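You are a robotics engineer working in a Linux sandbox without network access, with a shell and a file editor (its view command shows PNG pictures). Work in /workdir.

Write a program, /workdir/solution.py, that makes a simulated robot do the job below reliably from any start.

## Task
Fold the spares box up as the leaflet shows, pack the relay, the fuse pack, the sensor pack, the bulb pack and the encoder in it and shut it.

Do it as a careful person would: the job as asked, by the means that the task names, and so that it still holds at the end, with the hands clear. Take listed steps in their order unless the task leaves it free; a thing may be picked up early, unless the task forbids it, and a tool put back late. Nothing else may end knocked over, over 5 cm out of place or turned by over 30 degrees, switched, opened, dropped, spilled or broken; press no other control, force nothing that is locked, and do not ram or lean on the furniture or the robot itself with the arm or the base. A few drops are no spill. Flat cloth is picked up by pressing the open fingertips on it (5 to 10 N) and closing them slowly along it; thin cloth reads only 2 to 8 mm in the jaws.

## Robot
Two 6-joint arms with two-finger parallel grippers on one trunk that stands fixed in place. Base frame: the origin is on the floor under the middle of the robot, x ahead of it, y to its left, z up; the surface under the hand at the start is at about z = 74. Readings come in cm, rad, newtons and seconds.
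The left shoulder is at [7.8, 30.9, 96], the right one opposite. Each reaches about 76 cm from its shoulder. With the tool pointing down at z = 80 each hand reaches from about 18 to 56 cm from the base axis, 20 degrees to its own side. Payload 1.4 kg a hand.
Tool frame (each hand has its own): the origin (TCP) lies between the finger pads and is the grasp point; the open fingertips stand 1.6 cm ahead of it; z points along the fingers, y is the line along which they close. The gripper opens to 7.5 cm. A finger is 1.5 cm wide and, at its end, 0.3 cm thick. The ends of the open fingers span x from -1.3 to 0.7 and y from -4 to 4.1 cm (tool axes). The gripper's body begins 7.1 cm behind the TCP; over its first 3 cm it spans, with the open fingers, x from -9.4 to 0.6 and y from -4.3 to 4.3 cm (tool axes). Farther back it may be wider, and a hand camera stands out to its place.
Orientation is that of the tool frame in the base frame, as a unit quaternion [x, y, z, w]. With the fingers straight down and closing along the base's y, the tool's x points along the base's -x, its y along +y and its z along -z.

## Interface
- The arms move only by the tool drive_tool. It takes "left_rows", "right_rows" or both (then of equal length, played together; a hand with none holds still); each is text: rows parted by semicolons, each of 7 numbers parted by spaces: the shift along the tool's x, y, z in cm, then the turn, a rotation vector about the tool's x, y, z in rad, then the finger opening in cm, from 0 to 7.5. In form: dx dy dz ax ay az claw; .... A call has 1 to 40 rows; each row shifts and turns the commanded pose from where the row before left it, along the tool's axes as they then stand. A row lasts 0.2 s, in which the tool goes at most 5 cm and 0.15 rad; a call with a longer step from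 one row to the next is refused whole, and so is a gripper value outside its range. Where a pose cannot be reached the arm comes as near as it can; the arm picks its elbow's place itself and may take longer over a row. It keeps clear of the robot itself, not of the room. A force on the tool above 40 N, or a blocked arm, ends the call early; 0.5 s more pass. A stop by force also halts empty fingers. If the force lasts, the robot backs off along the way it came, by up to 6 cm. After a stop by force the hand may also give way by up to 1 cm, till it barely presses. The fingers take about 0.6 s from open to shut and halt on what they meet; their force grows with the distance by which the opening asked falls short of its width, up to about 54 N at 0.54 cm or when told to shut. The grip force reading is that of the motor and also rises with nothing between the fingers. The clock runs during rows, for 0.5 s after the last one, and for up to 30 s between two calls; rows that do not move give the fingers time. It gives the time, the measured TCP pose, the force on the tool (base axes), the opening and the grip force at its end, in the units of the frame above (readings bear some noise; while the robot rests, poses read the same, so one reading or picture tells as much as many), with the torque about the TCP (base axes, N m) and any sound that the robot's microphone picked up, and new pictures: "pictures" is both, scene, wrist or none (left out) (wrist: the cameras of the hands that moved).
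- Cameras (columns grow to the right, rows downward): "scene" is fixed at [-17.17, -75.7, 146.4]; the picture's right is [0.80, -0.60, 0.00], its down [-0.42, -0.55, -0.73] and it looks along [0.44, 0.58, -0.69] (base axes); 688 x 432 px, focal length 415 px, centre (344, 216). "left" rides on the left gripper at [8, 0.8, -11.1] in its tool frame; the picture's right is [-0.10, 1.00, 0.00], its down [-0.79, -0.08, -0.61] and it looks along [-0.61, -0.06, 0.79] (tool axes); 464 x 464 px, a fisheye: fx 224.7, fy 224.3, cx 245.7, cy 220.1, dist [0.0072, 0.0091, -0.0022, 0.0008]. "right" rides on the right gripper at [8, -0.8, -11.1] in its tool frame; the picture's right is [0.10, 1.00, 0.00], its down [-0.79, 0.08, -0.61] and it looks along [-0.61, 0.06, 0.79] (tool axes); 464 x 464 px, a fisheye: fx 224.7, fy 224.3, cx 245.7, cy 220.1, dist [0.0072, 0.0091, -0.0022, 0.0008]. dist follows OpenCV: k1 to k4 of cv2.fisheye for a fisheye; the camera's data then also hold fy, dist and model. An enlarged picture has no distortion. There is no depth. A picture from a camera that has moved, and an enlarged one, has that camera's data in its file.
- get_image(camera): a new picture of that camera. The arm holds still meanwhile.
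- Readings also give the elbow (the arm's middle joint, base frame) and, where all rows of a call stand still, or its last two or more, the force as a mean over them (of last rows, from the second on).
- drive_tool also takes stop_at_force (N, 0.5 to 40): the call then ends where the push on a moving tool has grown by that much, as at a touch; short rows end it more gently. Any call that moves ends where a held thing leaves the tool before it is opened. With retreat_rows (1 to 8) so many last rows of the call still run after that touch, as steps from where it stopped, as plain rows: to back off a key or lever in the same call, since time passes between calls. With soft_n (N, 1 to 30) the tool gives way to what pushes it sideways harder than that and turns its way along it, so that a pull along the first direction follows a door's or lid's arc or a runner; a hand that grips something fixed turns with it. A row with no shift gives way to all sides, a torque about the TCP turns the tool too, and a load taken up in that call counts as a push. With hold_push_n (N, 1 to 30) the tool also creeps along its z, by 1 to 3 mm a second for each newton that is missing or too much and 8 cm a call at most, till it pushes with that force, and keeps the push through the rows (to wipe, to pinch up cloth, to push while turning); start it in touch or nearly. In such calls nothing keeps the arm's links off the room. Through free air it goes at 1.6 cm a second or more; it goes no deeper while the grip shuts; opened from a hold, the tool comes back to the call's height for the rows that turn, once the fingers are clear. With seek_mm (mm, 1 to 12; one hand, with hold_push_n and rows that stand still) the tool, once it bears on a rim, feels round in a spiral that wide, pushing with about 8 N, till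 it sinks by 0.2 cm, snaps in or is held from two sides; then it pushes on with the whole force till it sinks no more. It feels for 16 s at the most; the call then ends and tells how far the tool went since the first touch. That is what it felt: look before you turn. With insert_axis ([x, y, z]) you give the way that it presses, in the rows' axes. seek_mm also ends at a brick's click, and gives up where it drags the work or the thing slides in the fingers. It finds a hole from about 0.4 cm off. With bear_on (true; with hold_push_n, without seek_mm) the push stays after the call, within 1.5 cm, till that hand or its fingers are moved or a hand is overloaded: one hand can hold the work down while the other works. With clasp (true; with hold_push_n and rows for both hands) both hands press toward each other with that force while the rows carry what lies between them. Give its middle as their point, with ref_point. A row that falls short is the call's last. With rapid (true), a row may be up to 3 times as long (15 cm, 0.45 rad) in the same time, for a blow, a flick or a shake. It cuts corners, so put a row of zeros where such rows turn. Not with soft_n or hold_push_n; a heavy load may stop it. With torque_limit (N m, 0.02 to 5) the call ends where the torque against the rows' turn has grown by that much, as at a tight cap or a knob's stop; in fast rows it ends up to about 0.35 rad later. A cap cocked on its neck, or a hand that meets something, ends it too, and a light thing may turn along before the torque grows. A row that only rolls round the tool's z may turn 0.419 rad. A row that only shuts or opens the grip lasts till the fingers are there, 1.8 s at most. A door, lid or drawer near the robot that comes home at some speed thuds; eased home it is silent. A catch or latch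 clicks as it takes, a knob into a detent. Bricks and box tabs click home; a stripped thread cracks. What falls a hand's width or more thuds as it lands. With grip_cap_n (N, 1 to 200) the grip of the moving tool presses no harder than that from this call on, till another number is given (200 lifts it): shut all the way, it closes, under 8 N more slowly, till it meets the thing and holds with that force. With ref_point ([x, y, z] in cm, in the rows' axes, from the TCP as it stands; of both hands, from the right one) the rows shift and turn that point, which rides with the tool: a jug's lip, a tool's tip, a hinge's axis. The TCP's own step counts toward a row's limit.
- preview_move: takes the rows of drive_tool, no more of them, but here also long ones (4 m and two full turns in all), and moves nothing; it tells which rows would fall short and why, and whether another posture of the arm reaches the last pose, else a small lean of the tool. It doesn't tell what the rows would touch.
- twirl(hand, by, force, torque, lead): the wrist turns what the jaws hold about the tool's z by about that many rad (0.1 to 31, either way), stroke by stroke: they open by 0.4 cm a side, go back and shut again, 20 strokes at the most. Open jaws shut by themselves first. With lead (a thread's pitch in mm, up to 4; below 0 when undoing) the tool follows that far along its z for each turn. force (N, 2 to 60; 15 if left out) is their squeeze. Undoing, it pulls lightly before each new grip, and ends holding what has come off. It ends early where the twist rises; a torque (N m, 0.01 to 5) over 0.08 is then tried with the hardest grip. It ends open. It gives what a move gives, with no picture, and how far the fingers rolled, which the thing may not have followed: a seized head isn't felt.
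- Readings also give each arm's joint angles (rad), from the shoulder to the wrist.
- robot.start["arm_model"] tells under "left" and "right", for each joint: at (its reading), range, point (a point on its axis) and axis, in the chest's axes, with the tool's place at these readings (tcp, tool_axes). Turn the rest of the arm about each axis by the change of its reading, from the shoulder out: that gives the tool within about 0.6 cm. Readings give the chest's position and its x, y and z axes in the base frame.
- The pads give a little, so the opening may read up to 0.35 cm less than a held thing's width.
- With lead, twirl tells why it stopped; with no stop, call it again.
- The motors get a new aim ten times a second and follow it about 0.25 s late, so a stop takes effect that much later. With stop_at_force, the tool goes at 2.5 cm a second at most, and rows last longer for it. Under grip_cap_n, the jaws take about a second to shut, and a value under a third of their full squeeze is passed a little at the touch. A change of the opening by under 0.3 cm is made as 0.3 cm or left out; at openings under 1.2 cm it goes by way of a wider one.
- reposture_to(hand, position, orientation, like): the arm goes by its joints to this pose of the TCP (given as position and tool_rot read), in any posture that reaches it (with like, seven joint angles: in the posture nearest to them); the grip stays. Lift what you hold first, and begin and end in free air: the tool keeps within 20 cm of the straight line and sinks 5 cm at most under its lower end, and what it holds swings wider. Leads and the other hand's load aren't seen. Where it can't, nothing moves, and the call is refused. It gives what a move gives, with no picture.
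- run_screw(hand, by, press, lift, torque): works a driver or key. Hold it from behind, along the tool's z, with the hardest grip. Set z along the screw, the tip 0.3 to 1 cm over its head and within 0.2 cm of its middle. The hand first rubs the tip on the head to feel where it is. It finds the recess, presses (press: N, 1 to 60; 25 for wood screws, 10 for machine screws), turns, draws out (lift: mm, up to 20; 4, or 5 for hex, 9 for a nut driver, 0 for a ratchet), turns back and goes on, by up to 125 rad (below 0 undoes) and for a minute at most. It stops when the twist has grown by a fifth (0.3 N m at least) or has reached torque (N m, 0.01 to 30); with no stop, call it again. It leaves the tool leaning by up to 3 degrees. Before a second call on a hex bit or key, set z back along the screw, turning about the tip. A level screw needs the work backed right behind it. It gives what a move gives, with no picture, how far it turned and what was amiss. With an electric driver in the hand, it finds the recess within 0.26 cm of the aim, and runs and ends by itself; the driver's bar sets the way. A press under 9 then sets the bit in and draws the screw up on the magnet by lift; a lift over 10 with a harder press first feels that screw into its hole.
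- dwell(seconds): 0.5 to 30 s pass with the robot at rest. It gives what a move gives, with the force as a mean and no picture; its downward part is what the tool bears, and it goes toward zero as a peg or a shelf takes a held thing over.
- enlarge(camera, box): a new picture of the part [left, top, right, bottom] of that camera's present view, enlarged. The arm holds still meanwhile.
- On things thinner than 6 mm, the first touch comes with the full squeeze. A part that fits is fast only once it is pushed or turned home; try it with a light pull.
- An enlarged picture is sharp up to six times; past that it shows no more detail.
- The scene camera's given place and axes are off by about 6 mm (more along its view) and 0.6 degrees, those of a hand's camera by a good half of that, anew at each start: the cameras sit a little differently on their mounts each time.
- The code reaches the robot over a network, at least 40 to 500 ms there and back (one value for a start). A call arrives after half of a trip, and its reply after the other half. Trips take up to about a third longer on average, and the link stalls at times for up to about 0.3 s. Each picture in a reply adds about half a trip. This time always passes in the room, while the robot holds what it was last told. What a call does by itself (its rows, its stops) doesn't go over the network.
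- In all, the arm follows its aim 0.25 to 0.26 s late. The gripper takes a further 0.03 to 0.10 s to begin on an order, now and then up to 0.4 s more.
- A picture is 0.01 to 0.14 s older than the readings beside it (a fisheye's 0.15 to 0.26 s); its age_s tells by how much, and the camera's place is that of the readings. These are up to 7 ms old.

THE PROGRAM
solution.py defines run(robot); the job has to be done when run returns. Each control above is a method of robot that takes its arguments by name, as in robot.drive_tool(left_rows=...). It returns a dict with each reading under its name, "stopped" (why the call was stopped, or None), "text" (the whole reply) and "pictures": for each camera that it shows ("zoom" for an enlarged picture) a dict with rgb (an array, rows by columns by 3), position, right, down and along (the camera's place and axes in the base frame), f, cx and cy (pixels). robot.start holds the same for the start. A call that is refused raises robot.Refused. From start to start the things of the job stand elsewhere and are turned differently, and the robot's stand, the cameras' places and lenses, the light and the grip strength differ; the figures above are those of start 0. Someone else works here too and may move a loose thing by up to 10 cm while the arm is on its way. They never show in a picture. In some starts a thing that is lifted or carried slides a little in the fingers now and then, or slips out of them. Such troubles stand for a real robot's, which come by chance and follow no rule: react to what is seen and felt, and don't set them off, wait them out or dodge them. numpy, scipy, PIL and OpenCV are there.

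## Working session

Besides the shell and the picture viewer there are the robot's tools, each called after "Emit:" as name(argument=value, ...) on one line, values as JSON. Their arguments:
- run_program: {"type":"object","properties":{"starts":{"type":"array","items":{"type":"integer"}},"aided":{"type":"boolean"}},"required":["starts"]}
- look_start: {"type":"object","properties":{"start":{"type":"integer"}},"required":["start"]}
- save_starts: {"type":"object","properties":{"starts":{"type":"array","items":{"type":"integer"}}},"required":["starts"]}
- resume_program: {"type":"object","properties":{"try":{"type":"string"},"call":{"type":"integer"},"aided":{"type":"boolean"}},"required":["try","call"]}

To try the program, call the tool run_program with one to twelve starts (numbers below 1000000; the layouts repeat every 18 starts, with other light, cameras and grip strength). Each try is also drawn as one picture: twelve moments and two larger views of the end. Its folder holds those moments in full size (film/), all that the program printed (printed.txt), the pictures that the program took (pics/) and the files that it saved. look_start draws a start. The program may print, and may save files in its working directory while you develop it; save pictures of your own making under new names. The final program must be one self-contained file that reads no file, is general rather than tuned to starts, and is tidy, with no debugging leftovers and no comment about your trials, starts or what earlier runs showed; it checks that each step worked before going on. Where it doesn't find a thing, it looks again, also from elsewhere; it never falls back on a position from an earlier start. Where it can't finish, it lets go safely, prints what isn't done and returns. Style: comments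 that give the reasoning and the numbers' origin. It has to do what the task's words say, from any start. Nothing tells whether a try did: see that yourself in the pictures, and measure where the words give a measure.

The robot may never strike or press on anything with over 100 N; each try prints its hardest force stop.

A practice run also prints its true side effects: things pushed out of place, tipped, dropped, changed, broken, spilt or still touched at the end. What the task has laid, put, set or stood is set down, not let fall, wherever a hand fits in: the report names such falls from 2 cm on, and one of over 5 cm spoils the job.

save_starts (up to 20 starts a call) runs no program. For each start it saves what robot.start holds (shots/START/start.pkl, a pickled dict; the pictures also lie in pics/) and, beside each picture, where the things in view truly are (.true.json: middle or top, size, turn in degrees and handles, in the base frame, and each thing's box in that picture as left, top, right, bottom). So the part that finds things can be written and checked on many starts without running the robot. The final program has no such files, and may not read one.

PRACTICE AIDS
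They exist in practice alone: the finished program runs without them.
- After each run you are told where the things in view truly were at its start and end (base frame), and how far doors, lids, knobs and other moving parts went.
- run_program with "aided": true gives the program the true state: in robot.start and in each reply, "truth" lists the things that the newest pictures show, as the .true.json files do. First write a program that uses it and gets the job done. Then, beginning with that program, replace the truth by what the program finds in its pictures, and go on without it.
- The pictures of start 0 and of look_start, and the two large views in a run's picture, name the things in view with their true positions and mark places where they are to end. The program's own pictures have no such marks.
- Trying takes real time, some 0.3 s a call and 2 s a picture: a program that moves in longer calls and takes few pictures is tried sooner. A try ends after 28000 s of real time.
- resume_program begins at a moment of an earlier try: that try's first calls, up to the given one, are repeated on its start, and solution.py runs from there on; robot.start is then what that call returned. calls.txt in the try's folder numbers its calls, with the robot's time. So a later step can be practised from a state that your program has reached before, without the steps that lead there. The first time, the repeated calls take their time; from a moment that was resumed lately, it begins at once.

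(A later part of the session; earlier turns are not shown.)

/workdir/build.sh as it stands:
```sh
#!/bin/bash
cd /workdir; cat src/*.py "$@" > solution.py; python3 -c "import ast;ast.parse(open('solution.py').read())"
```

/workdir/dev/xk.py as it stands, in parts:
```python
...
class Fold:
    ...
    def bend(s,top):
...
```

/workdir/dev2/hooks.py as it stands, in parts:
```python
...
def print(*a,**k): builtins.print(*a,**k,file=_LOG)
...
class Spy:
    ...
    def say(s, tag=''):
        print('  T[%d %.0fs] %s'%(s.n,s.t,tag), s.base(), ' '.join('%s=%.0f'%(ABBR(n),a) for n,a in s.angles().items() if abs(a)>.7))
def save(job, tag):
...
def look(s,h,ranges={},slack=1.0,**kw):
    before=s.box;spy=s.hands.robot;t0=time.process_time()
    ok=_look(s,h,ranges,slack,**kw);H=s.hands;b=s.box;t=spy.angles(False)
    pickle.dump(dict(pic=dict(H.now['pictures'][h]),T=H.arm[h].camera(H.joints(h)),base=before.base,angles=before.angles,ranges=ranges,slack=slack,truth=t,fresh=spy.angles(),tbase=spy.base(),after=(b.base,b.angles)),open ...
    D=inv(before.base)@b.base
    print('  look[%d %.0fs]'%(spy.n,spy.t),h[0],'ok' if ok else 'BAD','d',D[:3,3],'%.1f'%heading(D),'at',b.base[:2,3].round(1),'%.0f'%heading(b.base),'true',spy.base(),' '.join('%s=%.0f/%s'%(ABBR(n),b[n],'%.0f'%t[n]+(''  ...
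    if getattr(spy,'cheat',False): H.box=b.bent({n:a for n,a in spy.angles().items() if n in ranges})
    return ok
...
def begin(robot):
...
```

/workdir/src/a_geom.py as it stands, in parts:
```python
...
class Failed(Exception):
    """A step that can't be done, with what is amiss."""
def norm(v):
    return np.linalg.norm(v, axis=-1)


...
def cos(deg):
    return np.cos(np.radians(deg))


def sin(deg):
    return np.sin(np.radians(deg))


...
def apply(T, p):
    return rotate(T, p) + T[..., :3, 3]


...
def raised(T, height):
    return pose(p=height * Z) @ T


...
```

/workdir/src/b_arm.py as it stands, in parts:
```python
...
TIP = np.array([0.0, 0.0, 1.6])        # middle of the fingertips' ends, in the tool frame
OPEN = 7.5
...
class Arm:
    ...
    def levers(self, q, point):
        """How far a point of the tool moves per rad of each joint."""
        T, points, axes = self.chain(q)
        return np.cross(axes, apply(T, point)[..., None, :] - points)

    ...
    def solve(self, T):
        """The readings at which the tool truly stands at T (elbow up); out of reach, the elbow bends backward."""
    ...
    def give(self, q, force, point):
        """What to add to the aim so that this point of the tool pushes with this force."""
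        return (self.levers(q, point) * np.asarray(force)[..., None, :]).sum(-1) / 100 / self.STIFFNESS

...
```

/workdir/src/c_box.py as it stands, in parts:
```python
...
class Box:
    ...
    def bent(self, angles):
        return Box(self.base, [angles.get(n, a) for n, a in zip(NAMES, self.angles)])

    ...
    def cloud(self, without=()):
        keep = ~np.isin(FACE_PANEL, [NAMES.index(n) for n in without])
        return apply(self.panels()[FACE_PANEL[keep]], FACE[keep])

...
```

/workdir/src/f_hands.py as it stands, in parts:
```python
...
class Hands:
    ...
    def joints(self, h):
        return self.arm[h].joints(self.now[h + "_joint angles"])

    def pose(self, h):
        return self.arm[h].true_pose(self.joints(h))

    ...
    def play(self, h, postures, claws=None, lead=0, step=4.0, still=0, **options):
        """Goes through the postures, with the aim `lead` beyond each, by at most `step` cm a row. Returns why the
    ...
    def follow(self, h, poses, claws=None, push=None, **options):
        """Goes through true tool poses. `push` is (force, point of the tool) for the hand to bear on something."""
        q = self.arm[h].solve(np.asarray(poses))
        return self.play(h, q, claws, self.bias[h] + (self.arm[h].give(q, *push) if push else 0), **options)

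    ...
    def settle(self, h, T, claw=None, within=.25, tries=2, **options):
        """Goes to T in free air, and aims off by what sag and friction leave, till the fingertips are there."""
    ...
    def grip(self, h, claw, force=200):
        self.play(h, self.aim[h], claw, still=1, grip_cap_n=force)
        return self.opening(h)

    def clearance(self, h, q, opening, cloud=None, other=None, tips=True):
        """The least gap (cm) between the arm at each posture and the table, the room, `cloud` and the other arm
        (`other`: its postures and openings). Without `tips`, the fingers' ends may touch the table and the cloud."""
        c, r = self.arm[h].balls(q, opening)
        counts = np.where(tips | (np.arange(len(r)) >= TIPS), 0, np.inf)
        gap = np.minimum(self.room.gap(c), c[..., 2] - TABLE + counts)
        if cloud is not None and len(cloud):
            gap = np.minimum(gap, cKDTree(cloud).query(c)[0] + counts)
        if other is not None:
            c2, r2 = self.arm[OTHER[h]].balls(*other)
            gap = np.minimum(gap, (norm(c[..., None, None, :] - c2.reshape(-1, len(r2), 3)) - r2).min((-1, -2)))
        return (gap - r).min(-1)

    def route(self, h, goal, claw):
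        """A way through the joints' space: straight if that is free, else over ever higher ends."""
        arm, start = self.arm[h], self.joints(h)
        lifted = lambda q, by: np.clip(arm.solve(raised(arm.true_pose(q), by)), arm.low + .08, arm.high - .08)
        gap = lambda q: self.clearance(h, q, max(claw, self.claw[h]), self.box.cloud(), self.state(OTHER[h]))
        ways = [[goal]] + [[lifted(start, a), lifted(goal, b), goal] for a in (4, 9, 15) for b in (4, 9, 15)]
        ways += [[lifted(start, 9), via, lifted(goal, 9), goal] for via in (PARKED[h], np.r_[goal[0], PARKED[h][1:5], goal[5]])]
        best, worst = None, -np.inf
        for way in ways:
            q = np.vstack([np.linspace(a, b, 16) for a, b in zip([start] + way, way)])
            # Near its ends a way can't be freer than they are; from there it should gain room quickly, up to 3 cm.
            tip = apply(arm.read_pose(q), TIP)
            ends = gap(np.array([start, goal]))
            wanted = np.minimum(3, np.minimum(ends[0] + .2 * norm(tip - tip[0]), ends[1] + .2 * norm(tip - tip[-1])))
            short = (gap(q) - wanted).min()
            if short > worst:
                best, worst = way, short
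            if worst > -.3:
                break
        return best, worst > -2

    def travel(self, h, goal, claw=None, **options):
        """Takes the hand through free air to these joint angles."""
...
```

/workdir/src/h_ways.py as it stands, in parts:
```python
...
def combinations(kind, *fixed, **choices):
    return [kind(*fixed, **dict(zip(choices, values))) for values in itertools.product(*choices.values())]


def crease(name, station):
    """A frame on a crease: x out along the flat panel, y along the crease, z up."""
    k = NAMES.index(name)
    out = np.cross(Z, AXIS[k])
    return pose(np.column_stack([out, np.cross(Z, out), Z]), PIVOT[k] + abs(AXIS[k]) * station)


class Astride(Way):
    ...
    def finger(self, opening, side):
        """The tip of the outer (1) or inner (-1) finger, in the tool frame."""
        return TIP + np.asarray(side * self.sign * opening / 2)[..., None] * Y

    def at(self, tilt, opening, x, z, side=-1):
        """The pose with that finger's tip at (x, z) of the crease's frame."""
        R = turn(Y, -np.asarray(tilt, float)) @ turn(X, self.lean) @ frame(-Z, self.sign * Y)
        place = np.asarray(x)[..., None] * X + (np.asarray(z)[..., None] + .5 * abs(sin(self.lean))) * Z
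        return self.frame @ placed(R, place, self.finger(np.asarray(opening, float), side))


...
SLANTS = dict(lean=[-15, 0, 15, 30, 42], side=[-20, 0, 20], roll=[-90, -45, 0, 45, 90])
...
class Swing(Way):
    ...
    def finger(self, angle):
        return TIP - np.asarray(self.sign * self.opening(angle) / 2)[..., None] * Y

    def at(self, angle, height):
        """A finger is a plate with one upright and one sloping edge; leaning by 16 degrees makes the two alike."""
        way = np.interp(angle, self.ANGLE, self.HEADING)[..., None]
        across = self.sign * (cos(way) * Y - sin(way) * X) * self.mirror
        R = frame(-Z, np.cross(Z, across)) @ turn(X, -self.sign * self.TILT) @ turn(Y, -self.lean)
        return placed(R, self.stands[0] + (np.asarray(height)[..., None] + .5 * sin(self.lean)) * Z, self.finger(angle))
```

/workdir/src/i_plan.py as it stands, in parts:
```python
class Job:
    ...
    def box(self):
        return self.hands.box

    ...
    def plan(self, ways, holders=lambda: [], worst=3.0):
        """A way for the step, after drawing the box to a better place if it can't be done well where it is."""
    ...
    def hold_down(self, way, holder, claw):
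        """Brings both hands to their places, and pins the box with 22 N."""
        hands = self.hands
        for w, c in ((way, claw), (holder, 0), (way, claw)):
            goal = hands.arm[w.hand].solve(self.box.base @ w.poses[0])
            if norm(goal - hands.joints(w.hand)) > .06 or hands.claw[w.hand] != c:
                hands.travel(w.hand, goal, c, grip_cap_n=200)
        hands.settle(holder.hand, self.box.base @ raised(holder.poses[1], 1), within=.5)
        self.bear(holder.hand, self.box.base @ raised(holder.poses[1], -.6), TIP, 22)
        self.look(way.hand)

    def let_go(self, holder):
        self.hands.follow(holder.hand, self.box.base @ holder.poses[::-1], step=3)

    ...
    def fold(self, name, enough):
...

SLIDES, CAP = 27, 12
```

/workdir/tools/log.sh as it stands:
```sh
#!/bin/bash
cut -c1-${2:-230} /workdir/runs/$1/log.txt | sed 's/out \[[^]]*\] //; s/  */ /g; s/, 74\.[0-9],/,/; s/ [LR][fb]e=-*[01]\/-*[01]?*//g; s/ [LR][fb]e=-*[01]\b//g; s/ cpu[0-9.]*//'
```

```bash
cd /workdir && tools/log.sh 026_start17 | head -60
```

```text
restored /workdir/runs/020_start17/ck_95_sides.pkl 0.000
draw left side right 4 -1 0 [ 41.79 -12.38] 161.19768037386063
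 drawn: in [3.92 3.22 2.13] tilt -0.3 op 0.18 g60 F [-7 -3 0]
 look[105 229s] r ok d [-0.24 -0.33 0.05] -0.4 at [ 42.1 -12.1] 161 true (42.9, -12.2, 161.0, 0) Rside=72/72? Lside=70/70
right back ear right -1 8
 look[107 235s] r ok d [ 0.15 -0.05 -0.04] -0.0 at [ 42. -12.] 161 true (42.9, -12.2, 161.0, 0) Rside=71/72 Lside=70/70
 45 [ 0.46 0.46 -0.67] 5.29 0 [ 0.84 -0.74 -1.48] T[114 243s] (42.9, -12.2, 161.0, 0) Rbe=46 Rside=89 Lside=70
 90 [ 0.29 0.29 -0.48] 3.51 7 [ 0.35 -0.76 -1.33] T[115 245s] (42.9, -12.2, 161.0, 0) Rbe=88 Rside=88 Lside=70
 112 [ 0.24 0.19 -0.6 ] 2.11 0 [-0.14 -0.8 -1.18] T[116 247s] (42.9, -12.2, 161.0, 0) Rbe=126 Rside=76 Lside=70
 135 [ 0.22 -0.06 -0.45] 1.41 0 [-0.27 -0.94 -1.48] T[117 249s] (42.9, -12.2, 161.0, 0) Rbe=137 Rside=74 Lside=70
 150 [ 0.2 -0.09 -0.48] 0.81 36 [ 0.03 -0.68 -0.68] T[118 251s] (42.9, -12.2, 161.0, 0) Rbe=145 Rside=74 Lside=70
 look[121 256s] r ok d [ 0.11 0.17 -0.05] 0.2 at [ 41.8 -12.1] 161 true (42.8, -12.2, 161.0, 0) Rside=65/65 Rbe=78/78 Lside=70/70
left back ear right -1 16
 look[123 261s] r ok d [-0.36 0.06 0.03] -0.1 at [ 42.1 -12.3] 161 true (42.8, -12.2, 161.0, 0) front=1/0 lid=-1/-0 Rside=65/65? Rbe=78/78 Lside=71/70
 45 [ 0.99 0.62 -0.99] 5.29 0 [ 0.41 -2.32 1.33] T[128 269s] (42.8, -12.2, 161.0, 0) Lbe=44 Lside=77 Rbe=78 Rside=65
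 90 [ 0.98 0.65 -0.98] 3.40 0 [ 0.79 -2.65 1.05] T[129 270s] (42.8, -12.2, 161.0, 0) Lbe=80 Lside=73 Rbe=78 Rside=65
 112 [ 1.02 0.75 -0.93] 2.33 0 [ 1.01 -2.63 1.37] T[130 272s] (42.8, -12.2, 161.0, 0) Lbe=99 Lside=70 Rbe=78 Rside=65
 135 [ 1.06 0.9 -0.97] 1.37 0 [ 1.44 -2.78 1.38] T[131 274s] (42.8, -12.2, 161.0, 0) Lbe=116 Lside=70 Rbe=78 Rside=65
 150 [ 1.02 0.98 -0.81] 0.67 0 [ 2.35 -2.52 2.09] T[132 276s] (43.1, -12.1, 159.0, 0) Lbe=128 Lside=72 Rbe=78 Rside=65
 look[135 282s] r ok d [-0.12 -0.24 0.03] -2.0 at [ 42.3 -12.1] 159 true (43.0, -12.1, 159.0, 0) front=1/0 lid=-1/-0 Rside=65/65 Rbe=78/78 Lside=68/67 Lbe=67/68
draw right side right 0 1 0 [ 38.34 -12.09] 158.85912022318234
 look[137 288s] r ok d [ 0.47 -0.09 -0.16] -0.1 at [ 41.9 -11.8] 159 true (43.0, -12.1, 159.0, 0) lid=-1/-0? Rside=66/65 Rbe=78/78 Lside=68/67 Lbe=68/68
 drawn: in [3.06 1.61 2.34] tilt -0.5 op 0.18 g60 F [4 3 0]
 look[147 300s] r ok d [-0.05 0.02 -0.09] -0.8 at [ 38.5 -12.2] 158 true (39.5, -12.4, 159.0, 0) lid=-1/-0? Rside=72/73 Rbe=78/78 Lside=68/67? Lbe=68/67
left front ear right 1 16
 look[149 305s] r ok d [-0.36 0.02 0.06] 0.2 at [ 38.8 -12.4] 158 true (39.5, -12.4, 159.0, 0) lid=-1/-0? Rside=72/73 Rbe=78/78? Lside=69/67 Lbe=68/67
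 45 [ 0.4 -0.06 -0.66] 5.48 0 [-0.39 -1.23 -1.46] T[156 315s] (39.6, -12.4, 159.0, 0) Lfe=42 Lside=74 Lbe=67
 90 [ 0.38 -0.02 -0.74] 3.15 0 [ 0.6 -0.7 -0.24] T[157 317s] (39.6, -12.4, 159.0, 0) Lfe=84 Lside=72 Lbe=67 Rside=73
 112 [ 0.55 -0.05 -0.84] 2.22 0 [ 0.59 -1.14 -0.37] T[158 319s] (39.6, -12.4, 159.0, 0) Lfe=100 Lside=69 Lbe=67 Rside=73
 135 [ 0.7 -0.12 -1.01] 1.44 0 [ 0.46 -1.03 -0.18] T[159 320s] (39.6, -12.4, 159.0, 0) Lfe=116 Lside=68 Lbe=67 Rside=73
 150 [ 0.85 -0.25 -0.98] 0.70 0 [-0.96 -2.43 -1.59] T[160 322s] (39.6, -12.6, 160.0, 0) Lfe=129 Lside=68 Lbe=67 Rside=73
 look[163 328s] r ok d [-0.08 0.27 0.02] 1.6 at [ 38.8 -12.6] 160 true (39.5, -12.8, 160.0, 0) front=1/0 lid=-1/-0? Rside=72/73 Rbe=78/78? Lside=68/66 Lfe=68/69 Lbe=68/67
right front ear left 1 8
 look[166 339s] l ok d [ 0.08 0.17 -0.06] -0.3 at [ 38.7 -12.8] 160 true (39.5, -12.8, 160.0, 0) lid=-1/-0? Rside=72/73 Rbe=78/78 Lside=66/66 Lfe=69/69 Lbe=68/67?
 45 [ 0.71 -0.6 -1.15] 5.25 0 [-0.96 -1.35 1.37] T[171 347s] (39.5, -12.8, 160.0, 0) Rfe=43 Rside=88 Rbe=78 Lfe=68 Lside=66
 90 [ 0.41 -0.3 -0.88] 3.11 2 [-0.5 -0.83 1.04] T[172 349s] (39.5, -12.7, 160.0, 0) Rfe=87 Rside=87 Rbe=78 Lfe=68 Lside=66
 112 [ 0.39 -0.22 -0.92] 2.29 1 [-0.31 -0.87 1.34] T[173 351s] (39.5, -12.7, 160.0, 0) Rfe=112 Rside=80 Rbe=78 Lfe=68 Lside=66
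 135 [ 0.26 -0.05 -0.82] 1.41 0 [-0.2 -0.54 1.38] T[174 353s] (39.5, -12.7, 160.0, 0) Rfe=131 Rside=75 Rbe=78 Lfe=68 Lside=66
 150 [ 0.34 -0.14 -0.91] 0.78 8 [-0.68 -0.52 0.82] T[175 354s] (39.5, -12.7, 160.0, 0) Rfe=142 Rside=74 Rbe=78 Lfe=68 Lside=66
 look[178 359s] l ok d [ 0.24 -0.06 0.01] 0.3 at [ 38.4 -12.6] 160 true (39.3, -12.6, 160.0, 0) front=1/0 back=1/0 Rside=69/71 Rfe=75/74 Rbe=78/78 Lside=66/66 Lfe=69/68 Lbe=68/67?
CK 178 ears 359s
```

```bash
cd /workdir && python3 - <<'EOF'
s=open('src/h_ways.py').read()
s+='''

class Roll(Astride):
    """The outer finger gets under the front wall and raises it; the inner one then rolls the inner wall over the ears
    and down, till both walls are pinched between the pads."""
    LEVER = 3.3                        # from the inner wall's crease to the fingertip: 1.4 cm short of its edge
    ignores = ["front", "top", "inner", "right tab", "left tab"]

    def __init__(self, hand, station, sign, lean, tilt):
        super().__init__("front", hand, station, sign, lean)
        self.tilt, self.cost = tilt, self.cost + (45 + tilt) / 15
        over, claws = self.over(np.array([90, 130, 180]))
        self.poses = np.concatenate([self.at(tilt, OPEN, [8.5, 7.5], [7, 0], 1), self.under(np.array([15, 50, 90])), over])
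        self.openings = np.r_[np.full(5, OPEN), claws]
        self.stands = apply(self.frame, [[7.5, 0, 0], [0, 0, 0]])

    def under(self, angle):
        """The outer fingertip on the front wall, 1 cm short of its top."""
        return self.at(self.tilt, OPEN, 3.8 * cos(angle) + .2 * sin(angle), 3.8 * sin(angle) - .2 * cos(angle), 1)

    def over(self, bend):
        """Poses and openings with the front wall upright, and its two creases sharing this bend."""
        x = -.68 * sin(bend / 2) - self.LEVER * sin(bend) + .15 * cos(bend)
        z = 4.79 + .68 * cos(bend / 2) + self.LEVER * cos(bend) + .15 * sin(bend)
        tilt = np.interp(bend, [50, 90, 160], [self.tilt, -27, 0])
        opening = (.15 - x) / cos(tilt)
        return self.at(tilt, opening, x, np.maximum(z, 1.6)), opening
'''
open('src/h_ways.py','w').write(s)
s=open('src/i_plan.py').read()
s=s.replace('''

SLIDES, CAP = 27, 12''','''
    # ------------------------------------------------------------------------------------------------ the front
    def strive(self, h, poses, claws, force, point, most=18, within=.3, **options):
        """Goes through the poses against a spring, and adds to `force` what the point's lag shows to be missing (the
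        arm gives about 1 cm for 3 N). Returns the force that was needed."""
        hands = self.hands
        for _ in range(3):
            if hands.follow(h, poses, claws, (force, point), step=1.5, **options):
                raise Failed("the %s hand was stopped" % h)
            lag = apply(poses[-1], point) - apply(hands.pose(h), point)
            force = force + 3.5 * lag
            force *= min(1, most / norm(force))
            if norm(lag) < within:
                break
            poses, claws = poses[-1:], np.ravel(claws)[-1]
        print("    lag", lag @ self.box.base[:3, :3], "F", force @ self.box.base[:3, :3], "op %.2f" % hands.opening(h), end="")
        hands.robot.say()
        return force

    def roll(self):
        hands = self.hands
        spots = [(x, y) for x in (-3, 0, 3) for y in (2, 5, 10.5)]
        found = self.plan(lambda: combinations(Roll, hand=["left"], station=[-2, 0, 2], sign=[1, -1], lean=[-30, -15, 0, 15, 30], tilt=[-45, -38]),
                          lambda: combinations(Press, hands, 2 * Y, hand=["right"], spot=spots, **SLANTS))
        if not found:
            raise Failed("no way to reach the front wall")
        way, holder = found
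        h = way.hand
        print("roll", way.station, way.sign, way.lean, way.tilt, holder.stands, holder.cost)
        self.hold_down(way, holder, OPEN)
        base = self.box.base
        inward, outer = base[:3, 1], way.finger(OPEN, 1)
        hands.settle(h, base @ way.at(way.tilt, OPEN, 7.2, 1, 1), within=.2)
        hands.follow(h, base @ way.at(way.tilt, OPEN, np.array([7, 6, 5, 4]), -.3, 1), push=(2 * inward - 3 * Z, outer), step=1, still=1, pictures="both")
        self.tell(way, "under")
        force = 3 * inward
        for angles in ([10, 20, 30], [45, 60], [75, 90]):
            force = self.strive(h, base @ way.under(np.array(angles)), OPEN, force, outer, pictures="both")
        for bends in ([55, 70], [80, 90], [100, 110], [120, 130], [140, 150], [160, 170], [180]):
            poses, claws = way.over(np.array(bends))
            force = self.strive(h, base @ poses, claws, force, TIP, pictures="both")
        hands.grip(h, 0)
        self.tell(way, "pinched")
        hands.follow(h, base @ poses, 0, pictures="both")
        self.tell(way, "eased")
        hands.follow(h, base @ poses, 3, still=2)
        hands.follow(h, raised(base @ poses, 8))
        hands.box = self.box.bent({n: 90 for n in ("front", "top", "inner", "right side", "left side", "right front ear", "left front ear")})
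        self.let_go(holder)
        self.look(h)


SLIDES, CAP = 27, 12''')
open('src/i_plan.py','w').write(s)
EOF
cat > dev2/x3.py <<'EOF'

def run(robot):
    job,tag=begin(robot);job.hands.robot.cheat=True
    try:
        if tag=='ears':
            print(job.fold('inner',65))
            save(job,'inner')
        job.roll()
        save(job,'front')
    except Exception: print(traceback.format_exc()[-900:])
EOF
./build.sh dev2/hooks.py dev2/x3.py
```

```text
(no output)
```

Emit:
resume_program(try="026_start17", call=178, aided=true)

```text
start 17: the program ran to its end; ended at 435 s after 33 calls; force stops 0; side effects: none; picture: runs/027_start17/film.png
truly, at the start (base frame, cm): spares box middle [39.9, -12.5, 74.1], turned 154.0 degrees; relay middle [29.3, 21.8, 75.1], turned 90.0 degrees; spares box inside top [39.8, -12.7, 74.3], turned 154.0 degrees; fuse pack middle [22.9, 12.3, 74.9], turned 36.0 degrees; sensor pack middle [33.9, 12.2, 75.1], turned 84.0 degrees; bulb pack middle [66.1, 18.2, 75.0], turned -96.0 degrees; encoder middle [55.9, 17.6, 75.2], turned 4.0 degrees; spares box right side middle [29.0, -7.2, 74.1], turned to 0.0 degrees (shut 90.0, open 0.0); processor middle [41.1, 28.2, 76.0], turned -90.0 degrees; processor fan middle [30.1, 31.0, 74.7], turned -90.0 degrees; spares box right front ear middle [33.8, 2.4, 74.1], turned to -0.0 degrees (shut 90.0, open 0.0); spares box right back ear middle [24.4, -16.6, 74.1], turned to 0.0 degrees (shut 90.0, open 0.0); coin cell middle [47.1, 28.2, 76.0], turned -90.0 degrees; spares box front wall middle [44.5, -3.0, 74.1], turned to -0.0 degrees (shut 90.0, open 0.0); spares box back wall middle [35.2, -22.0, 74.1], turned to -0.0 degrees (shut 90.0, open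 0.0); spares box wall top middle [45.7, -0.6, 74.1], turned to -0.0 degrees (shut 90.0, open 0.0)
truly, at the end (base frame, cm): spares box middle [37.6, -14.5, 74.2], turned 164.0 degrees; relay middle [29.3, 21.8, 75.1], turned 90.0 degrees; spares box inside top [37.5, -14.7, 74.3], turned 164.0 degrees; fuse pack middle [22.9, 12.3, 74.9], turned 36.0 degrees; sensor pack middle [33.9, 12.2, 75.1], turned 84.0 degrees; bulb pack middle [66.1, 18.2, 75.0], turned -96.0 degrees; encoder middle [55.9, 17.6, 75.2], turned 4.0 degrees; spares box inner wall middle [41.5, -0.9, 76.6], turned to 65.4 degrees (shut 90.0, open 0.0); spares box wall top middle [41.3, -1.7, 74.2], turned to 10.6 degrees (shut 90.0, open 0.0); spares box front wall middle [40.5, -4.4, 74.2], turned to 0.0 degrees (shut 90.0, open 0.0); spares box right front ear middle [32.2, -4.0, 77.5], turned to 74.5 degrees (shut 90.0, open 0.0); spares box left front ear middle [47.9, -8.3, 77.5], turned to 68.6 degrees (shut 90.0, open 0.0); spares box right side middle [27.4, -11.5, 76.4], turned to 65.8 degrees (shut 90.0, open 0.0); spares box left side middle [47.8, -17.5, 76.4], turned to 65.6 degrees (shut 90.0, open 0.0); processor middle [41.1, 28.2, 76.0], turned -90.0 degrees; coin cell middle [47.1, 28.2, 76.0], turned -90.0 degrees
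truly, parts that move: spares box right side turns from 90 (shut) to 0 (open) degrees: 0 at the start, 0 to 89.9 on the way, 65.8 at the end; spares box right front ear turns from 90 (shut) to 0 (open) degrees: -0 at the start, -1 to 141.7 on the way, 74.5 at the end; spares box right back ear turns from 90 (shut) to 0 (open) degrees: 0 at the start, -1.1 to 144.7 on the way, 77.8 at the end; spares box front wall turns from 90 (shut) to 0 (open) degrees: -0 at the start, -0.2 to 0.5 on the way, 0 at the end; spares box back wall turns from 90 (shut) to 0 (open) degrees: -0 at the start, -0.4 to 0.7 on the way, -0.2 at the end; spares box wall top turns from 90 (shut) to 0 (open) degrees: -0 at the start, -0 to 24.6 on the way, 10.6 at the end; spares box left side turns from 90 (shut) to 0 (open) degrees: 70.2 at the start, 65.6 to 89.4 on the way, 65.6 at the end; spares box left back ear turns from 90 (shut) to 0 (open) degrees: -0.4 at the start, -0.4 to 127.5 on the way, 66.8 at the end
```

```bash
cd /workdir && tools/log.sh 027_start17 | head -60
```

```text
restored /workdir/runs/026_start17/ck_178_ears.pkl 0.000
inner right 5 1 0 42 inset 1.90
 look[181 370s] r ok d [ 0.24 -0.18 -0.06] 0.0 at [ 38.3 -12.4] 160 true (39.3, -12.6, 160.0, 0) front=1/0 lid=-1/-0? Rside=71/71 Rfe=74/74 Rbe=78/78 Lside=67/66 Lfe=69/68 Lbe=69/67?
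 down 1.90: in [-1.96 -0.05 -0.34] tilt -2.4 op 7.44 g0 F [-4 -3 28]
 squeeze 6.90: in [-1.9 0.02 -0.42] tilt -2.4 op 7.07 g8 F [-1 0 28]
 lift 55 tilt 40 op 6.39: in [-2.41 0.55 -0.89] tilt 37.5 op 6.14 g8 F [-1 0 28] T[187 386s] (39.4, -12.4, 160.0, 0) inner=32 top=24 Rfe=117 Lfe=68 Rside=70 Lside=66 Rbe=78
 look[190 392s] r ok d [1.01 1.62 0.05] 2.9 at [ 36.8 -13.5] 163 true (37.8, -13.9, 163.0, 0) top=13/7 inner=6/11 lid=-1/-0? Rside=67/66 Rfe=74/75 Rbe=78/78 Lside=67/66 Lfe=69/68 Lbe=69/67?
inner right 2.5 1 0 42 inset 2.15
 down 2.15: in [-2.44 0.06 -0.49] tilt -1.0 op 7.47 g0 F [ 0 2 30]
 squeeze 6.90: in [-2.48 0.1 -0.5 ] tilt -1.6 op 6.70 g16 F [ 2 4 30]
 lift 74 tilt 40 op 5.60: in [-2.51 0.76 -0.85] tilt 38.1 op 4.92 g8 F [ 3 1 29] T[198 405s] (37.8, -14.1, 163.0, 0) inner=63 top=14 Rfe=74 Lfe=68 Rside=66 Lside=66 Rbe=78
 look[201 411s] r ok d [-0. 0.52 0. ] 0.5 at [ 36.6 -14. ] 163 true (37.6, -14.4, 164.0, 0) top=21/9 inner=20/30 lid=-1/-0? Rside=67/66 Rfe=74/74 Rbe=78/78 Lside=67/66 Lfe=68/68 Lbe=69/67
inner right 2.5 1 0 42 inset 3.00
 down 3.00: in [-3.34 0.13 -0.51] tilt -1.2 op 7.47 g0 F [ 0 1 29]
 swept tilt 36 op 1.8 r 1.9: in [-3.75 0.88 -0.9 ] tilt 34.4 op 1.78 g0 F [-2 -1 33] T[207 424s] (37.6, -14.4, 164.0, 0) inner=126 top=25 Rfe=77 Lfe=77 Rside=66 Lside=66 Rbe=78
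 look[210 430s] r ok d [0.04 0.71 0. ] 0.1 at [ 36.4 -14.7] 163 true (37.6, -14.5, 164.0, 0) top=23/11 inner=47/65 lid=-2/-0? Rside=67/66 Rfe=74/74 Rbe=78/78 Lside=68/66 Lfe=68/69 Lbe=69/67
True
CK 210 inner 430s
roll 2 1 0 -45 [[0. 5. 0.15]] 0.7504684573968898
 [211] left hand out of reach, approached as far as the arm can: row 10 (row 10: the arm would meet the other arm; short by 1.9 cm and 0.035 rad)
Traceback (most recent call last):
 File "solution.py", line 1341, in run
 job.roll()
 ~~~~~~~~^^
 File "solution.py", line 1217, in roll
 self.hold_down(way, holder, OPEN)
 ~~~~~~~~~~~~~~^^^^^^^^^^^^^^^^^^^
 File "solution.py", line 1092, in hold_down
 hands.travel(w.hand, goal, c, grip_cap_n=200)
 ~~~~~~~~~~~~^^^^^^^^^^^^^^^^^^^^^^^^^^^^^^^^^
 File "solution.py", line 703, in travel
 raise Failed("the %s hand was stopped on its way: %s" % (h, stopped))
<run_path>.Failed: the left hand was stopped on its way: out of reach
```

```bash
cd /workdir && python3 - <<'EOF'
s=open('src/f_hands.py').read()
s=s.replace('''(`other`: its postures and openings). Without `tips`, the fingers' ends may touch the table and the cloud."""''','''(`other`: its posture and opening). Without `tips`, the fingers' ends may touch the table."""''')
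s=s.replace("gap = np.minimum(gap, cKDTree(cloud).query(c)[0] + counts)","gap = np.minimum(gap, cKDTree(cloud).query(c)[0])")
s=s.replace("gap = np.minimum(gap, (norm(c[..., None, None, :] - c2.reshape(-1, len(r2), 3)) - r2).min((-1, -2)))","gap = np.minimum(gap, (norm(c[..., None, :] - c2) - r2).min(-1) - 1)")
s=s.replace("return best, worst > -2","return best, worst > -2 and ends[1] > -.3")
open('src/f_hands.py','w').write(s)
s=open('src/i_plan.py').read()
s=s.replace('''        for w, c in ((way, claw), (holder, 0), (way, claw)):
            goal = hands.arm[w.hand].solve(self.box.base @ w.poses[0])
            if norm(goal - hands.joints(w.hand)) > .06 or hands.claw[w.hand] != c:
                hands.travel(w.hand, goal, c, grip_cap_n=200)
''','''        for w, c in ((holder, 0), (way, claw)):
            hands.travel(w.hand, hands.arm[w.hand].solve(self.box.base @ w.poses[0]), c, grip_cap_n=200)
''')
open('src/i_plan.py','w').write(s)
EOF
./build.sh dev2/hooks.py dev2/x3.py
```

```text
(no output)
```

Emit:
resume_program(try="027_start17", call=210, aided=true)

```text
start 17: the program ran to its end; ended at 456 s after 14 calls; force stops 1, the hardest at 40 N; side effects: spares is still touched; picture: runs/028_start17/film.png
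truly, at the start (base frame, cm): spares box middle [39.9, -12.5, 74.1], turned 154.0 degrees; relay middle [29.3, 21.8, 75.1], turned 90.0 degrees; spares box inside top [39.8, -12.7, 74.3], turned 154.0 degrees; fuse pack middle [22.9, 12.3, 74.9], turned 36.0 degrees; sensor pack middle [33.9, 12.2, 75.1], turned 84.0 degrees; bulb pack middle [66.1, 18.2, 75.0], turned -96.0 degrees; encoder middle [55.9, 17.6, 75.2], turned 4.0 degrees; spares box right side middle [29.0, -7.2, 74.1], turned to 0.0 degrees (shut 90.0, open 0.0); processor middle [41.1, 28.2, 76.0], turned -90.0 degrees; processor fan middle [30.1, 31.0, 74.7], turned -90.0 degrees; spares box right front ear middle [33.8, 2.4, 74.1], turned to -0.0 degrees (shut 90.0, open 0.0); spares box right back ear middle [24.4, -16.6, 74.1], turned to 0.0 degrees (shut 90.0, open 0.0); coin cell middle [47.1, 28.2, 76.0], turned -90.0 degrees; spares box front wall middle [44.5, -3.0, 74.1], turned to -0.0 degrees (shut 90.0, open 0.0); spares box back wall middle [35.2, -22.0, 74.1], turned to -0.0 degrees (shut 90.0, open 0.0); spares box wall top middle [45.7, -0.6, 74.1], turned to -0.0 degrees (shut 90.0, open 0.0)
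truly, at the end (base frame, cm): spares box middle [37.7, -14.4, 74.1], turned 164.0 degrees; spares box inside top [37.6, -14.6, 74.3], turned 164.0 degrees; sensor pack middle [33.9, 12.2, 75.1], turned 84.0 degrees; bulb pack middle [66.1, 18.2, 75.0], turned -96.0 degrees; encoder middle [55.9, 17.6, 75.2], turned 4.0 degrees; spares box inner wall middle [41.3, -1.7, 78.3], turned to 65.6 degrees (shut 90.0, open 0.0); spares box wall top middle [41.3, -1.9, 75.8], turned to 10.1 degrees (shut 90.0, open 0.0); spares box front wall middle [40.6, -4.4, 74.9], turned to 17.7 degrees (shut 90.0, open 0.0); spares box back wall middle [34.7, -24.6, 74.2], turned to 0.0 degrees (shut 90.0, open 0.0); spares box right front ear middle [32.6, -4.0, 77.3], turned to 74.5 degrees (shut 90.0, open 0.0); spares box right back ear middle [27.7, -20.3, 77.3], turned to 77.7 degrees (shut 90.0, open 0.0); spares box left back ear middle [43.0, -25.2, 77.2], turned to 66.8 degrees (shut 90.0, open 0.0); spares box left front ear middle [47.7, -8.1, 77.3], turned to 68.6 degrees (shut 90.0, open 0.0); spares box right side middle [27.7, -11.5, 76.4], turned to 71.4 degrees (shut 90.0, open 0.0); spares box left side middle [47.7, -17.3, 76.4], turned to 70.6 degrees (shut 90.0, open 0.0); spares box lid middle [31.9, -34.2, 74.2], turned to -0.0 degrees (shut 90.0, open 0.0)
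truly, parts that move: spares box right side turns from 90 (shut) to 0 (open) degrees: 0 at the start, 0 to 71.4 on the way, 71.4 at the end; spares box right front ear turns from 90 (shut) to 0 (open) degrees: -0 at the start, -0 to 117 on the way, 74.5 at the end; spares box right back ear turns from 90 (shut) to 0 (open) degrees: 0 at the start, 0 to 78.2 on the way, 77.7 at the end; spares box front wall turns from 90 (shut) to 0 (open) degrees: -0 at the start, -0.2 to 82.5 on the way, 17.7 at the end; spares box back wall turns from 90 (shut) to 0 (open) degrees: -0 at the start, -0.3 to 0.2 on the way, 0 at the end; spares box wall top turns from 90 (shut) to 0 (open) degrees: -0 at the start, -0 to 24.6 on the way, 10.1 at the end; spares box inner wall turns from 90 (shut) to 0 (open) degrees: 0 at the start, -0.6 to 125.9 on the way, 65.6 at the end; spares box left front ear turns from 90 (shut) to 0 (open) degrees: 68.5 at the start, 68.1 to 94.8 on the way, 68.6 at the end
```

```bash
cd /workdir && tools/log.sh 028_start17 | head -60
```

```text
restored /workdir/runs/027_start17/ck_210_inner.pkl 0.000
roll 2 1 0 -45 [[0. 5. 0.15]] 0.7504684573968898
 look[215 441s] l ok d [-0.19 -0.35 -0.03] -0.3 at [ 36.7 -14.4] 163 true (37.6, -14.5, 164.0, 0) top=10/11 inner=65/65 back=1/0 lid=-1/0? Rside=67/66 Rfe=74/74 Rbe=78/78 Lside=68/66 Lfe=68/69? Lbe=69/67
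 under: in [-0.38 -0.31 5.05] tilt -44.4 op 7.51 g0 F [-5 9 7] T[219 446s] (37.6, -14.5, 164.0, 0) inner=65 top=11 Rfe=74 Rbe=78 Lbe=67 Lfe=69 Rside=66
 lag [ 0.13 -2.26 -3.3 ] F [ 2.13 4.26 -4.96] op 7.51 T[222 451s] (37.6, -14.5, 164.0, 0) inner=65 top=11 front=71 Rbe=78 Rfe=82 Lbe=67 Lfe=83 Rside=66
 [224] stops so far: 1, the hardest at 40 N
 [224] STOP stopped in row 6 (left hand): the force on the tool passed its limit at 40 N (the readings are from after the stop); the commanded pose is now the measured one
Traceback (most recent call last):
 File "solution.py", line 1339, in run
 job.roll()
 ~~~~~~~~^^
 File "solution.py", line 1223, in roll
 force = self.strive(h, base @ way.under(np.array(angles)), OPEN, force, outer, pictures="both")
 File "solution.py", line 1194, in strive
 raise Failed("the %s hand was stopped" % h)
<run_path>.Failed: the left hand was stopped
```

```bash
cd /workdir && python3 - <<'EOF'
s=open('src/i_plan.py').read()
i=s.index('    def strive(');j=s.index('    def roll(')
s=s[:i]+'''    def strive(self, h, poses, claws, force, extra, tries=1, **options):
        """Goes through the poses against a spring that is expected to need `force`. What the joints still lag by is
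        added to the aim's `extra` lead, which is returned."""
        hands, arm = self.hands, self.hands.arm[h]
        q = arm.solve(poses)
        lead = hands.bias[h] + arm.give(q, force, TIP)
        for _ in range(tries):
            if hands.play(h, q, claws, lead + extra, step=1.5, **options):
                raise Failed("the %s hand was stopped" % h)
            lag = apply(poses[-1], TIP) - apply(hands.pose(h), TIP)
            F = np.linalg.lstsq(arm.levers(q[-1], TIP), (lead[-1] + extra) * 100 * arm.STIFFNESS, rcond=None)[0]
            print("    lag", lag @ self.box.base[:3, :3], "F", F @ self.box.base[:3, :3], "op %.2f g%.0f" % (hands.opening(h), hands.now[h + "_gripper_force"]), end="")
            hands.robot.say()
            extra = np.clip(extra + q[-1] - hands.joints(h), *np.outer([-1, 1], [.06] * 3 + [.2] * 3))
            if norm(lag) < .3:
                break
            q, lead, claws = q[-1:], lead[-1:], np.ravel(claws)[-1]
        return extra

'''+s[j:]
i=s.index('        hands.settle(h, base @ way.at(way.tilt, OPEN, 7.2');j=s.index('        hands.grip(h, 0)\n        self.tell(way, "pinched")')
s=s[:i]+'''        if self.box["front"] < 14:
            hands.settle(h, base @ way.at(way.tilt, OPEN, 6.8, .8, 1), within=.2)
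            a = np.array([8, 8, 8, 20, 32, 44, 55])
            hands.follow(h, base @ way.at(way.tilt, OPEN, 5.7 * cos(a), 5.7 * sin(a), 1), push=(np.array([0, 2, 4, 4, 4, 4, 3])[:, None] * inward, outer), step=1, still=1, pictures="both")
            self.tell(way, "lifted")
            hands.follow(h, base @ way.at(way.tilt, OPEN, [6.5, 8.5], [5, 7], 1))
            self.look(h, {"front": (0, 50)})
        hands.settle(h, base @ way.at(way.tilt, OPEN, 7, .4, 1), within=.2)
        hands.follow(h, base @ way.at(way.tilt, OPEN, np.array([6, 5, 4, 3.7]), .2, 1), push=(1 * inward - 1 * Z, outer), step=1, still=1, pictures="both")
        self.tell(way, "under")
        extra = np.zeros(6)
        for a, F in (([15, 30], 2), ([45, 60], 4), ([75, 90], 8)):
            a = np.array(a)
            extra = self.strive(h, base @ way.under(a), OPEN, F * (sin(a)[:, None] * inward + cos(a)[:, None] * Z), extra, 1 + 2 * (F == 8), pictures="both")
        for bends in ([55, 70], [80, 90], [100, 110], [120, 130], [140, 150], [160, 170], [180]):
            poses, claws = way.over(np.array(bends))
            extra = self.strive(h, base @ poses, claws, 8 * inward - 4 * Z, extra, 2, pictures="both")
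'''+s[j:]
open('src/i_plan.py','w').write(s)
EOF
./build.sh dev2/hooks.py dev2/x3.py
```

```text
(no output)
```

Emit:
resume_program(try="027_start17", call=210, aided=true)

```text
start 17: the program ran to its end; ended at 488 s after 38 calls; force stops 0; side effects: none; picture: runs/029_start17/film.png
truly, at the start (base frame, cm): spares box middle [39.9, -12.5, 74.1], turned 154.0 degrees; relay middle [29.3, 21.8, 75.1], turned 90.0 degrees; spares box inside top [39.8, -12.7, 74.3], turned 154.0 degrees; fuse pack middle [22.9, 12.3, 74.9], turned 36.0 degrees; sensor pack middle [33.9, 12.2, 75.1], turned 84.0 degrees; bulb pack middle [66.1, 18.2, 75.0], turned -96.0 degrees; encoder middle [55.9, 17.6, 75.2], turned 4.0 degrees; spares box right side middle [29.0, -7.2, 74.1], turned to 0.0 degrees (shut 90.0, open 0.0); processor middle [41.1, 28.2, 76.0], turned -90.0 degrees; processor fan middle [30.1, 31.0, 74.7], turned -90.0 degrees; spares box right front ear middle [33.8, 2.4, 74.1], turned to -0.0 degrees (shut 90.0, open 0.0); spares box right back ear middle [24.4, -16.6, 74.1], turned to 0.0 degrees (shut 90.0, open 0.0); coin cell middle [47.1, 28.2, 76.0], turned -90.0 degrees; spares box front wall middle [44.5, -3.0, 74.1], turned to -0.0 degrees (shut 90.0, open 0.0); spares box back wall middle [35.2, -22.0, 74.1], turned to -0.0 degrees (shut 90.0, open 0.0); spares box wall top middle [45.7, -0.6, 74.1], turned to -0.0 degrees (shut 90.0, open 0.0)
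truly, at the end (base frame, cm): spares box middle [37.6, -14.5, 74.1], turned 164.0 degrees; relay middle [29.3, 21.8, 75.1], turned 90.0 degrees; spares box inside top [37.6, -14.6, 74.3], turned 164.0 degrees; fuse pack middle [22.9, 12.3, 74.9], turned 36.0 degrees; sensor pack middle [33.9, 12.2, 75.1], turned 84.0 degrees; bulb pack middle [66.1, 18.2, 75.0], turned -96.0 degrees; encoder middle [55.9, 17.6, 75.2], turned 4.0 degrees; spares box inner wall middle [40.4, -4.7, 80.3], turned to 66.0 degrees (shut 90.0, open 0.0); spares box wall top middle [40.8, -3.5, 78.2], turned to 10.8 degrees (shut 90.0, open 0.0); spares box right back ear middle [27.8, -20.3, 77.2], turned to 77.7 degrees (shut 90.0, open 0.0); spares box back wall middle [34.7, -24.6, 74.2], turned to 0.2 degrees (shut 90.0, open 0.0); spares box right front ear middle [32.7, -4.1, 77.3], turned to 74.6 degrees (shut 90.0, open 0.0); spares box front wall middle [40.3, -5.1, 76.0], turned to 50.4 degrees (shut 90.0, open 0.0); spares box left back ear middle [42.9, -25.3, 77.2], turned to 66.7 degrees (shut 90.0, open 0.0); spares box right side middle [27.7, -11.6, 76.5], turned to 72.9 degrees (shut 90.0, open 0.0); spares box left front ear middle [47.6, -8.3, 77.3], turned to 72.1 degrees (shut 90.0, open 0.0)
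truly, parts that move: spares box right side turns from 90 (shut) to 0 (open) degrees: 0 at the start, 0 to 84.6 on the way, 72.9 at the end; spares box right front ear turns from 90 (shut) to 0 (open) degrees: -0 at the start, -0 to 121.8 on the way, 74.6 at the end; spares box right back ear turns from 90 (shut) to 0 (open) degrees: 0 at the start, 0 to 77.8 on the way, 77.7 at the end; spares box front wall turns from 90 (shut) to 0 (open) degrees: -0 at the start, -0 to 97.6 on the way, 50.4 at the end; spares box back wall turns from 90 (shut) to 0 (open) degrees: -0 at the start, -0.1 to 0.3 on the way, 0.2 at the end; spares box wall top turns from 90 (shut) to 0 (open) degrees: -0 at the start, -0 to 17.8 on the way, 10.8 at the end; spares box inner wall turns from 90 (shut) to 0 (open) degrees: 65.4 at the start, 55.3 to 103.8 on the way, 66 at the end; spares box left front ear turns from 90 (shut) to 0 (open) degrees: 68.6 at the start, 68.5 to 121.7 on the way, 72.1 at the end
```

```bash
cd /workdir && tools/log.sh 029_start17 | sed 's/ [LR]be=[0-9\/?]*//g' | head -60
```

```text
restored /workdir/runs/027_start17/ck_210_inner.pkl 0.000
roll 2 1 0 -45 [[0. 5. 0.15]] 0.7504684573968898
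 look[215 441s] l ok d [-0.17 -0.27 -0.02] -0.4 at [ 36.6 -14.5] 163 true (37.6, -14.5, 164.0, 0) top=10/11 inner=65/65 back=1/0 lid=-1/0? Rside=67/66 Rfe=74/74 Lside=68/66 Lfe=68/69?
 lifted: in [-2.01 0.07 8.6 ] tilt -45.5 op 7.51 g0 F [ 1 3 -3] T[218 446s] (37.6, -14.5, 164.0, 0) inner=104 front=7 Rfe=74 top=18 Lfe=69 Rside=66
 look[220 448s] l ok d [-0.13 -0.2 0.02] 0.1 at [ 36.8 -14.4] 163 true (37.6, -14.5, 164.0, 0) front=1/1 top=11/11 inner=65/66 back=1/0 lid=-1/0? Rside=67/66 Rfe=74/74 Lside=68/66 Lfe=68/69? Lwing=1/0?
 under: in [-0.5 0.3 5.02] tilt -44.0 op 7.51 g0 F [-1 7 4] T[223 453s] (37.6, -14.5, 164.0, 0) inner=66 top=11 Rfe=74 Lfe=68 Rside=66
 lag [-0.26 1.6 1.67] F [2.04 0.94 1.08] op 7.51 g0 T[224 455s] (37.6, -14.5, 164.0, 0) inner=66 top=11 front=3 Rfe=74 Lfe=68 Rside=66
 lag [-0.29 0.72 -0.8 ] F [2.67 7.69 5.08] op 7.51 g0 T[225 456s] (37.6, -14.5, 164.0, 0) inner=66 top=11 front=50 Rfe=74 Lfe=68 Rside=66
 lag [-0.78 -3.93 -2.73] F [-1.26 16.76 -3.01] op 7.51 g0 T[226 458s] (37.6, -14.5, 164.0, 0) inner=55 top=12 front=98 Rfe=118 Rside=70 Lside=70
 lag [-0.28 -2.95 -2.52] F [-0.02 4.73 -3.86] op 7.47 g0 T[227 460s] (37.6, -14.5, 164.0, 0) inner=65 top=12 front=90 Rfe=109 Rside=70 Lside=70
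 lag [-0.13 -1.56 -2.52] F [ 0.84 -2.46 -4.9 ] op 7.44 g0 T[228 461s] (37.6, -14.5, 164.0, 0) inner=72 top=12 front=76 Rfe=91 Rside=70 Lfe=91
 lag [-0.07 -0.71 -1.9 ] F [ -0.16 -2.29 -12.74] op 4.37 g0 T[229 464s] (37.6, -14.5, 164.0, 0) inner=78 top=12 front=67 Rfe=81 Rside=72 Lfe=81
 lag [-0.06 -0.7 -1.89] F [ -0.27 -0.89 -14.4 ] op 4.37 g0 T[230 465s] (37.6, -14.5, 164.0, 0) inner=78 top=12 front=67 Rfe=81 Rside=72 Lfe=81
 lag [-0.16 -0.97 -2.46] F [ -0.08 0.14 -14.37] op 4.37 g0 T[231 466s] (37.6, -14.5, 164.0, 0) inner=79 top=12 front=67 Rfe=81 Rside=72 Lfe=81
 lag [-0.16 -0.97 -2.37] F [ 0.72 0.22 -14.53] op 4.37 g0 T[232 467s] (37.6, -14.5, 164.0, 0) inner=80 top=12 front=67 Rfe=82 Rside=72 Lfe=82
 lag [-0.07 -3.2 -2.04] F [ 1.34 0.31 -14.57] op 3.96 g0 T[233 468s] (37.6, -14.5, 164.0, 0) inner=79 top=12 front=92 Rfe=119 Rside=78 Lfe=119
 lag [-0.14 -3.16 -2.01] F [ 0.87 -2.94 -13.62] op 3.96 g0 T[234 469s] (37.6, -14.5, 164.0, 0) inner=80 top=12 front=92 Rfe=120 Rside=79 Lfe=120
 lag [-0.18 -2.98 -2.52] F [ 1.84 -3.72 -12.78] op 3.37 g0 T[235 471s] (37.6, -14.5, 164.0, 0) inner=82 top=12 front=90 Rfe=117 Rside=79 Lfe=117
 lag [-0.22 -2.9 -2.48] F [ 3.49 -4.8 -12.36] op 3.37 g0 T[236 472s] (37.6, -14.5, 164.0, 0) inner=82 top=12 front=90 Rfe=116 Rside=79 Lfe=116
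 lag [-0.16 -3.06 -2.73] F [ 4.58 -5.59 -11.97] op 2.55 g0 T[237 474s] (37.6, -14.5, 164.0, 0) inner=83 top=12 front=90 Rfe=117 Rside=80 Lfe=117
 lag [-0.16 -3.06 -2.73] F [ 4.6 -5.59 -11.96] op 2.55 g0 T[238 475s] (37.6, -14.5, 164.0, 0) inner=83 top=12 front=90 Rfe=117 Rside=80 Lfe=117
 lag [-0.14 -3.13 -2.83] F [ 4.73 -5.68 -11.85] op 1.48 g0 T[239 476s] (37.6, -14.5, 164.0, 0) inner=83 top=12 front=92 Rfe=121 Rside=82 Lfe=121
 lag [-0.22 -3.19 -2.77] F [ 4.56 -5.57 -11.97] op 1.48 g0 T[240 477s] (37.6, -14.5, 164.0, 0) inner=84 top=12 front=92 Rfe=121 Rside=83 Lfe=121
 lag [-0.25 -3.17 -2.67] F [ 4.51 -5.52 -12.03] op 0.89 g0 T[241 478s] (37.6, -14.5, 164.0, 0) inner=84 top=13 front=93 Rfe=122 Rside=84 Lfe=122
 lag [-0.09 -3.22 -2.77] F [ 4.45 -5.49 -12.08] op 0.85 g0 T[242 480s] (37.6, -14.5, 164.0, 0) inner=84 top=13 front=92 Rfe=122 Rside=84 Lfe=122
 pinched: in [-3.2 0.21 4.23] tilt -6.8 op 0.00 g46 F [-5 -3 19]
 eased: in [-3.37 0.08 4.63] tilt -6.8 op 0.00 g46 F [-10 8 8] T[244 482s] (37.6, -14.5, 164.0, 0) inner=86 top=14 front=90 Rfe=119 Rside=84 Lfe=119
 look[248 488s] l BAD d [0. 0. 0.] -0.0 at [ 36.8 -14.4] 163 true (37.6, -14.5, 164.0, 0) front=90/50 top=90/11 inner=90/66 back=1/0 lid=-1/0? Rside=90/73 Rfe=90/75 Lside=90/70? Lfe=90/72 Lwing=1/0?
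CK 248 front 488s
```

```bash
cd /workdir && python3 - <<'EOF'
s=open('src/h_ways.py').read()
s=s.replace('''    def under(self, angle):
        """The outer fingertip on the front wall, 1 cm short of its top."""
        return self.at(self.tilt, OPEN, 3.8 * cos(angle) + .2 * sin(angle), 3.8 * sin(angle) - .2 * cos(angle), 1)
''','''    def under(self, angle, lever=3.3):
        """The outer fingertip on the front wall, this far from its crease."""
        return self.at(self.tilt, OPEN, lever * cos(angle) + .2 * sin(angle), lever * sin(angle) - .2 * cos(angle), 1)
''')
open('src/h_ways.py','w').write(s)
s=open('src/i_plan.py').read()
i=s.index('        if self.box["front"] < 14:');j=s.index('        hands.grip(h, 0)\n        self.tell(way, "pinched")')
s=s[:i]+'''        if self.box["front"] < 20:
            hands.settle(h, base @ way.at(way.tilt, OPEN, 7, .5, 1), within=.2)
            hands.follow(h, base @ way.at(way.tilt, OPEN, [6.5, 5.5, 5], -.2, 1), push=(np.array([0, 2, 5])[:, None] * inward - Z, outer), step=1)
            hands.follow(h, base @ way.under(np.array([10, 22, 35, 50, 65]), 5), push=(5 * inward, outer), step=1, still=1, pictures="both")
            self.tell(way, "lifted")
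            hands.follow(h, base @ way.at(way.tilt, OPEN, [6.5, 8.5], [5, 7], 1))
            self.look(h, {"front": (0, 55)})
        angle = self.box["front"]
        hands.settle(h, base @ way.at(way.tilt, OPEN, 4 + 3.5 * cos(angle), 1, 1), within=.2)
        hands.settle(h, base @ way.under(angle - 18), within=.2, tries=1)
        self.tell(way, "under")
        extra = np.zeros(6)
        for a, F in (([angle, 60], 2), ([75, 90], 5)):
            a = np.array(a)
            extra = self.strive(h, base @ way.under(a), OPEN, F * inward, extra, 1 + 2 * (F > 3), pictures="both")
        for bends in ([55, 70], [80, 90], [100, 110], [120, 130], [140, 150], [160, 170], [180]):
            poses, claws = way.over(np.array(bends))
            extra = self.strive(h, base @ poses, claws, 5 * inward - 3 * Z, extra, 2, pictures="both")
'''+s[j:]
open('src/i_plan.py','w').write(s)
EOF
cat > dev2/x3.py <<'EOF'

def run(robot):
    job,tag=begin(robot);job.hands.robot.cheat=True
    try:
        job.hands.box=job.box.bent(job.hands.robot.angles(False))
        if tag=='ears':
            print(job.fold('inner',65))
            save(job,'inner')
        job.roll()
        save(job,'front')
    except Exception: print(traceback.format_exc()[-900:])
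EOF
./build.sh dev2/hooks.py dev2/x3.py
```

```text
(no output)
```

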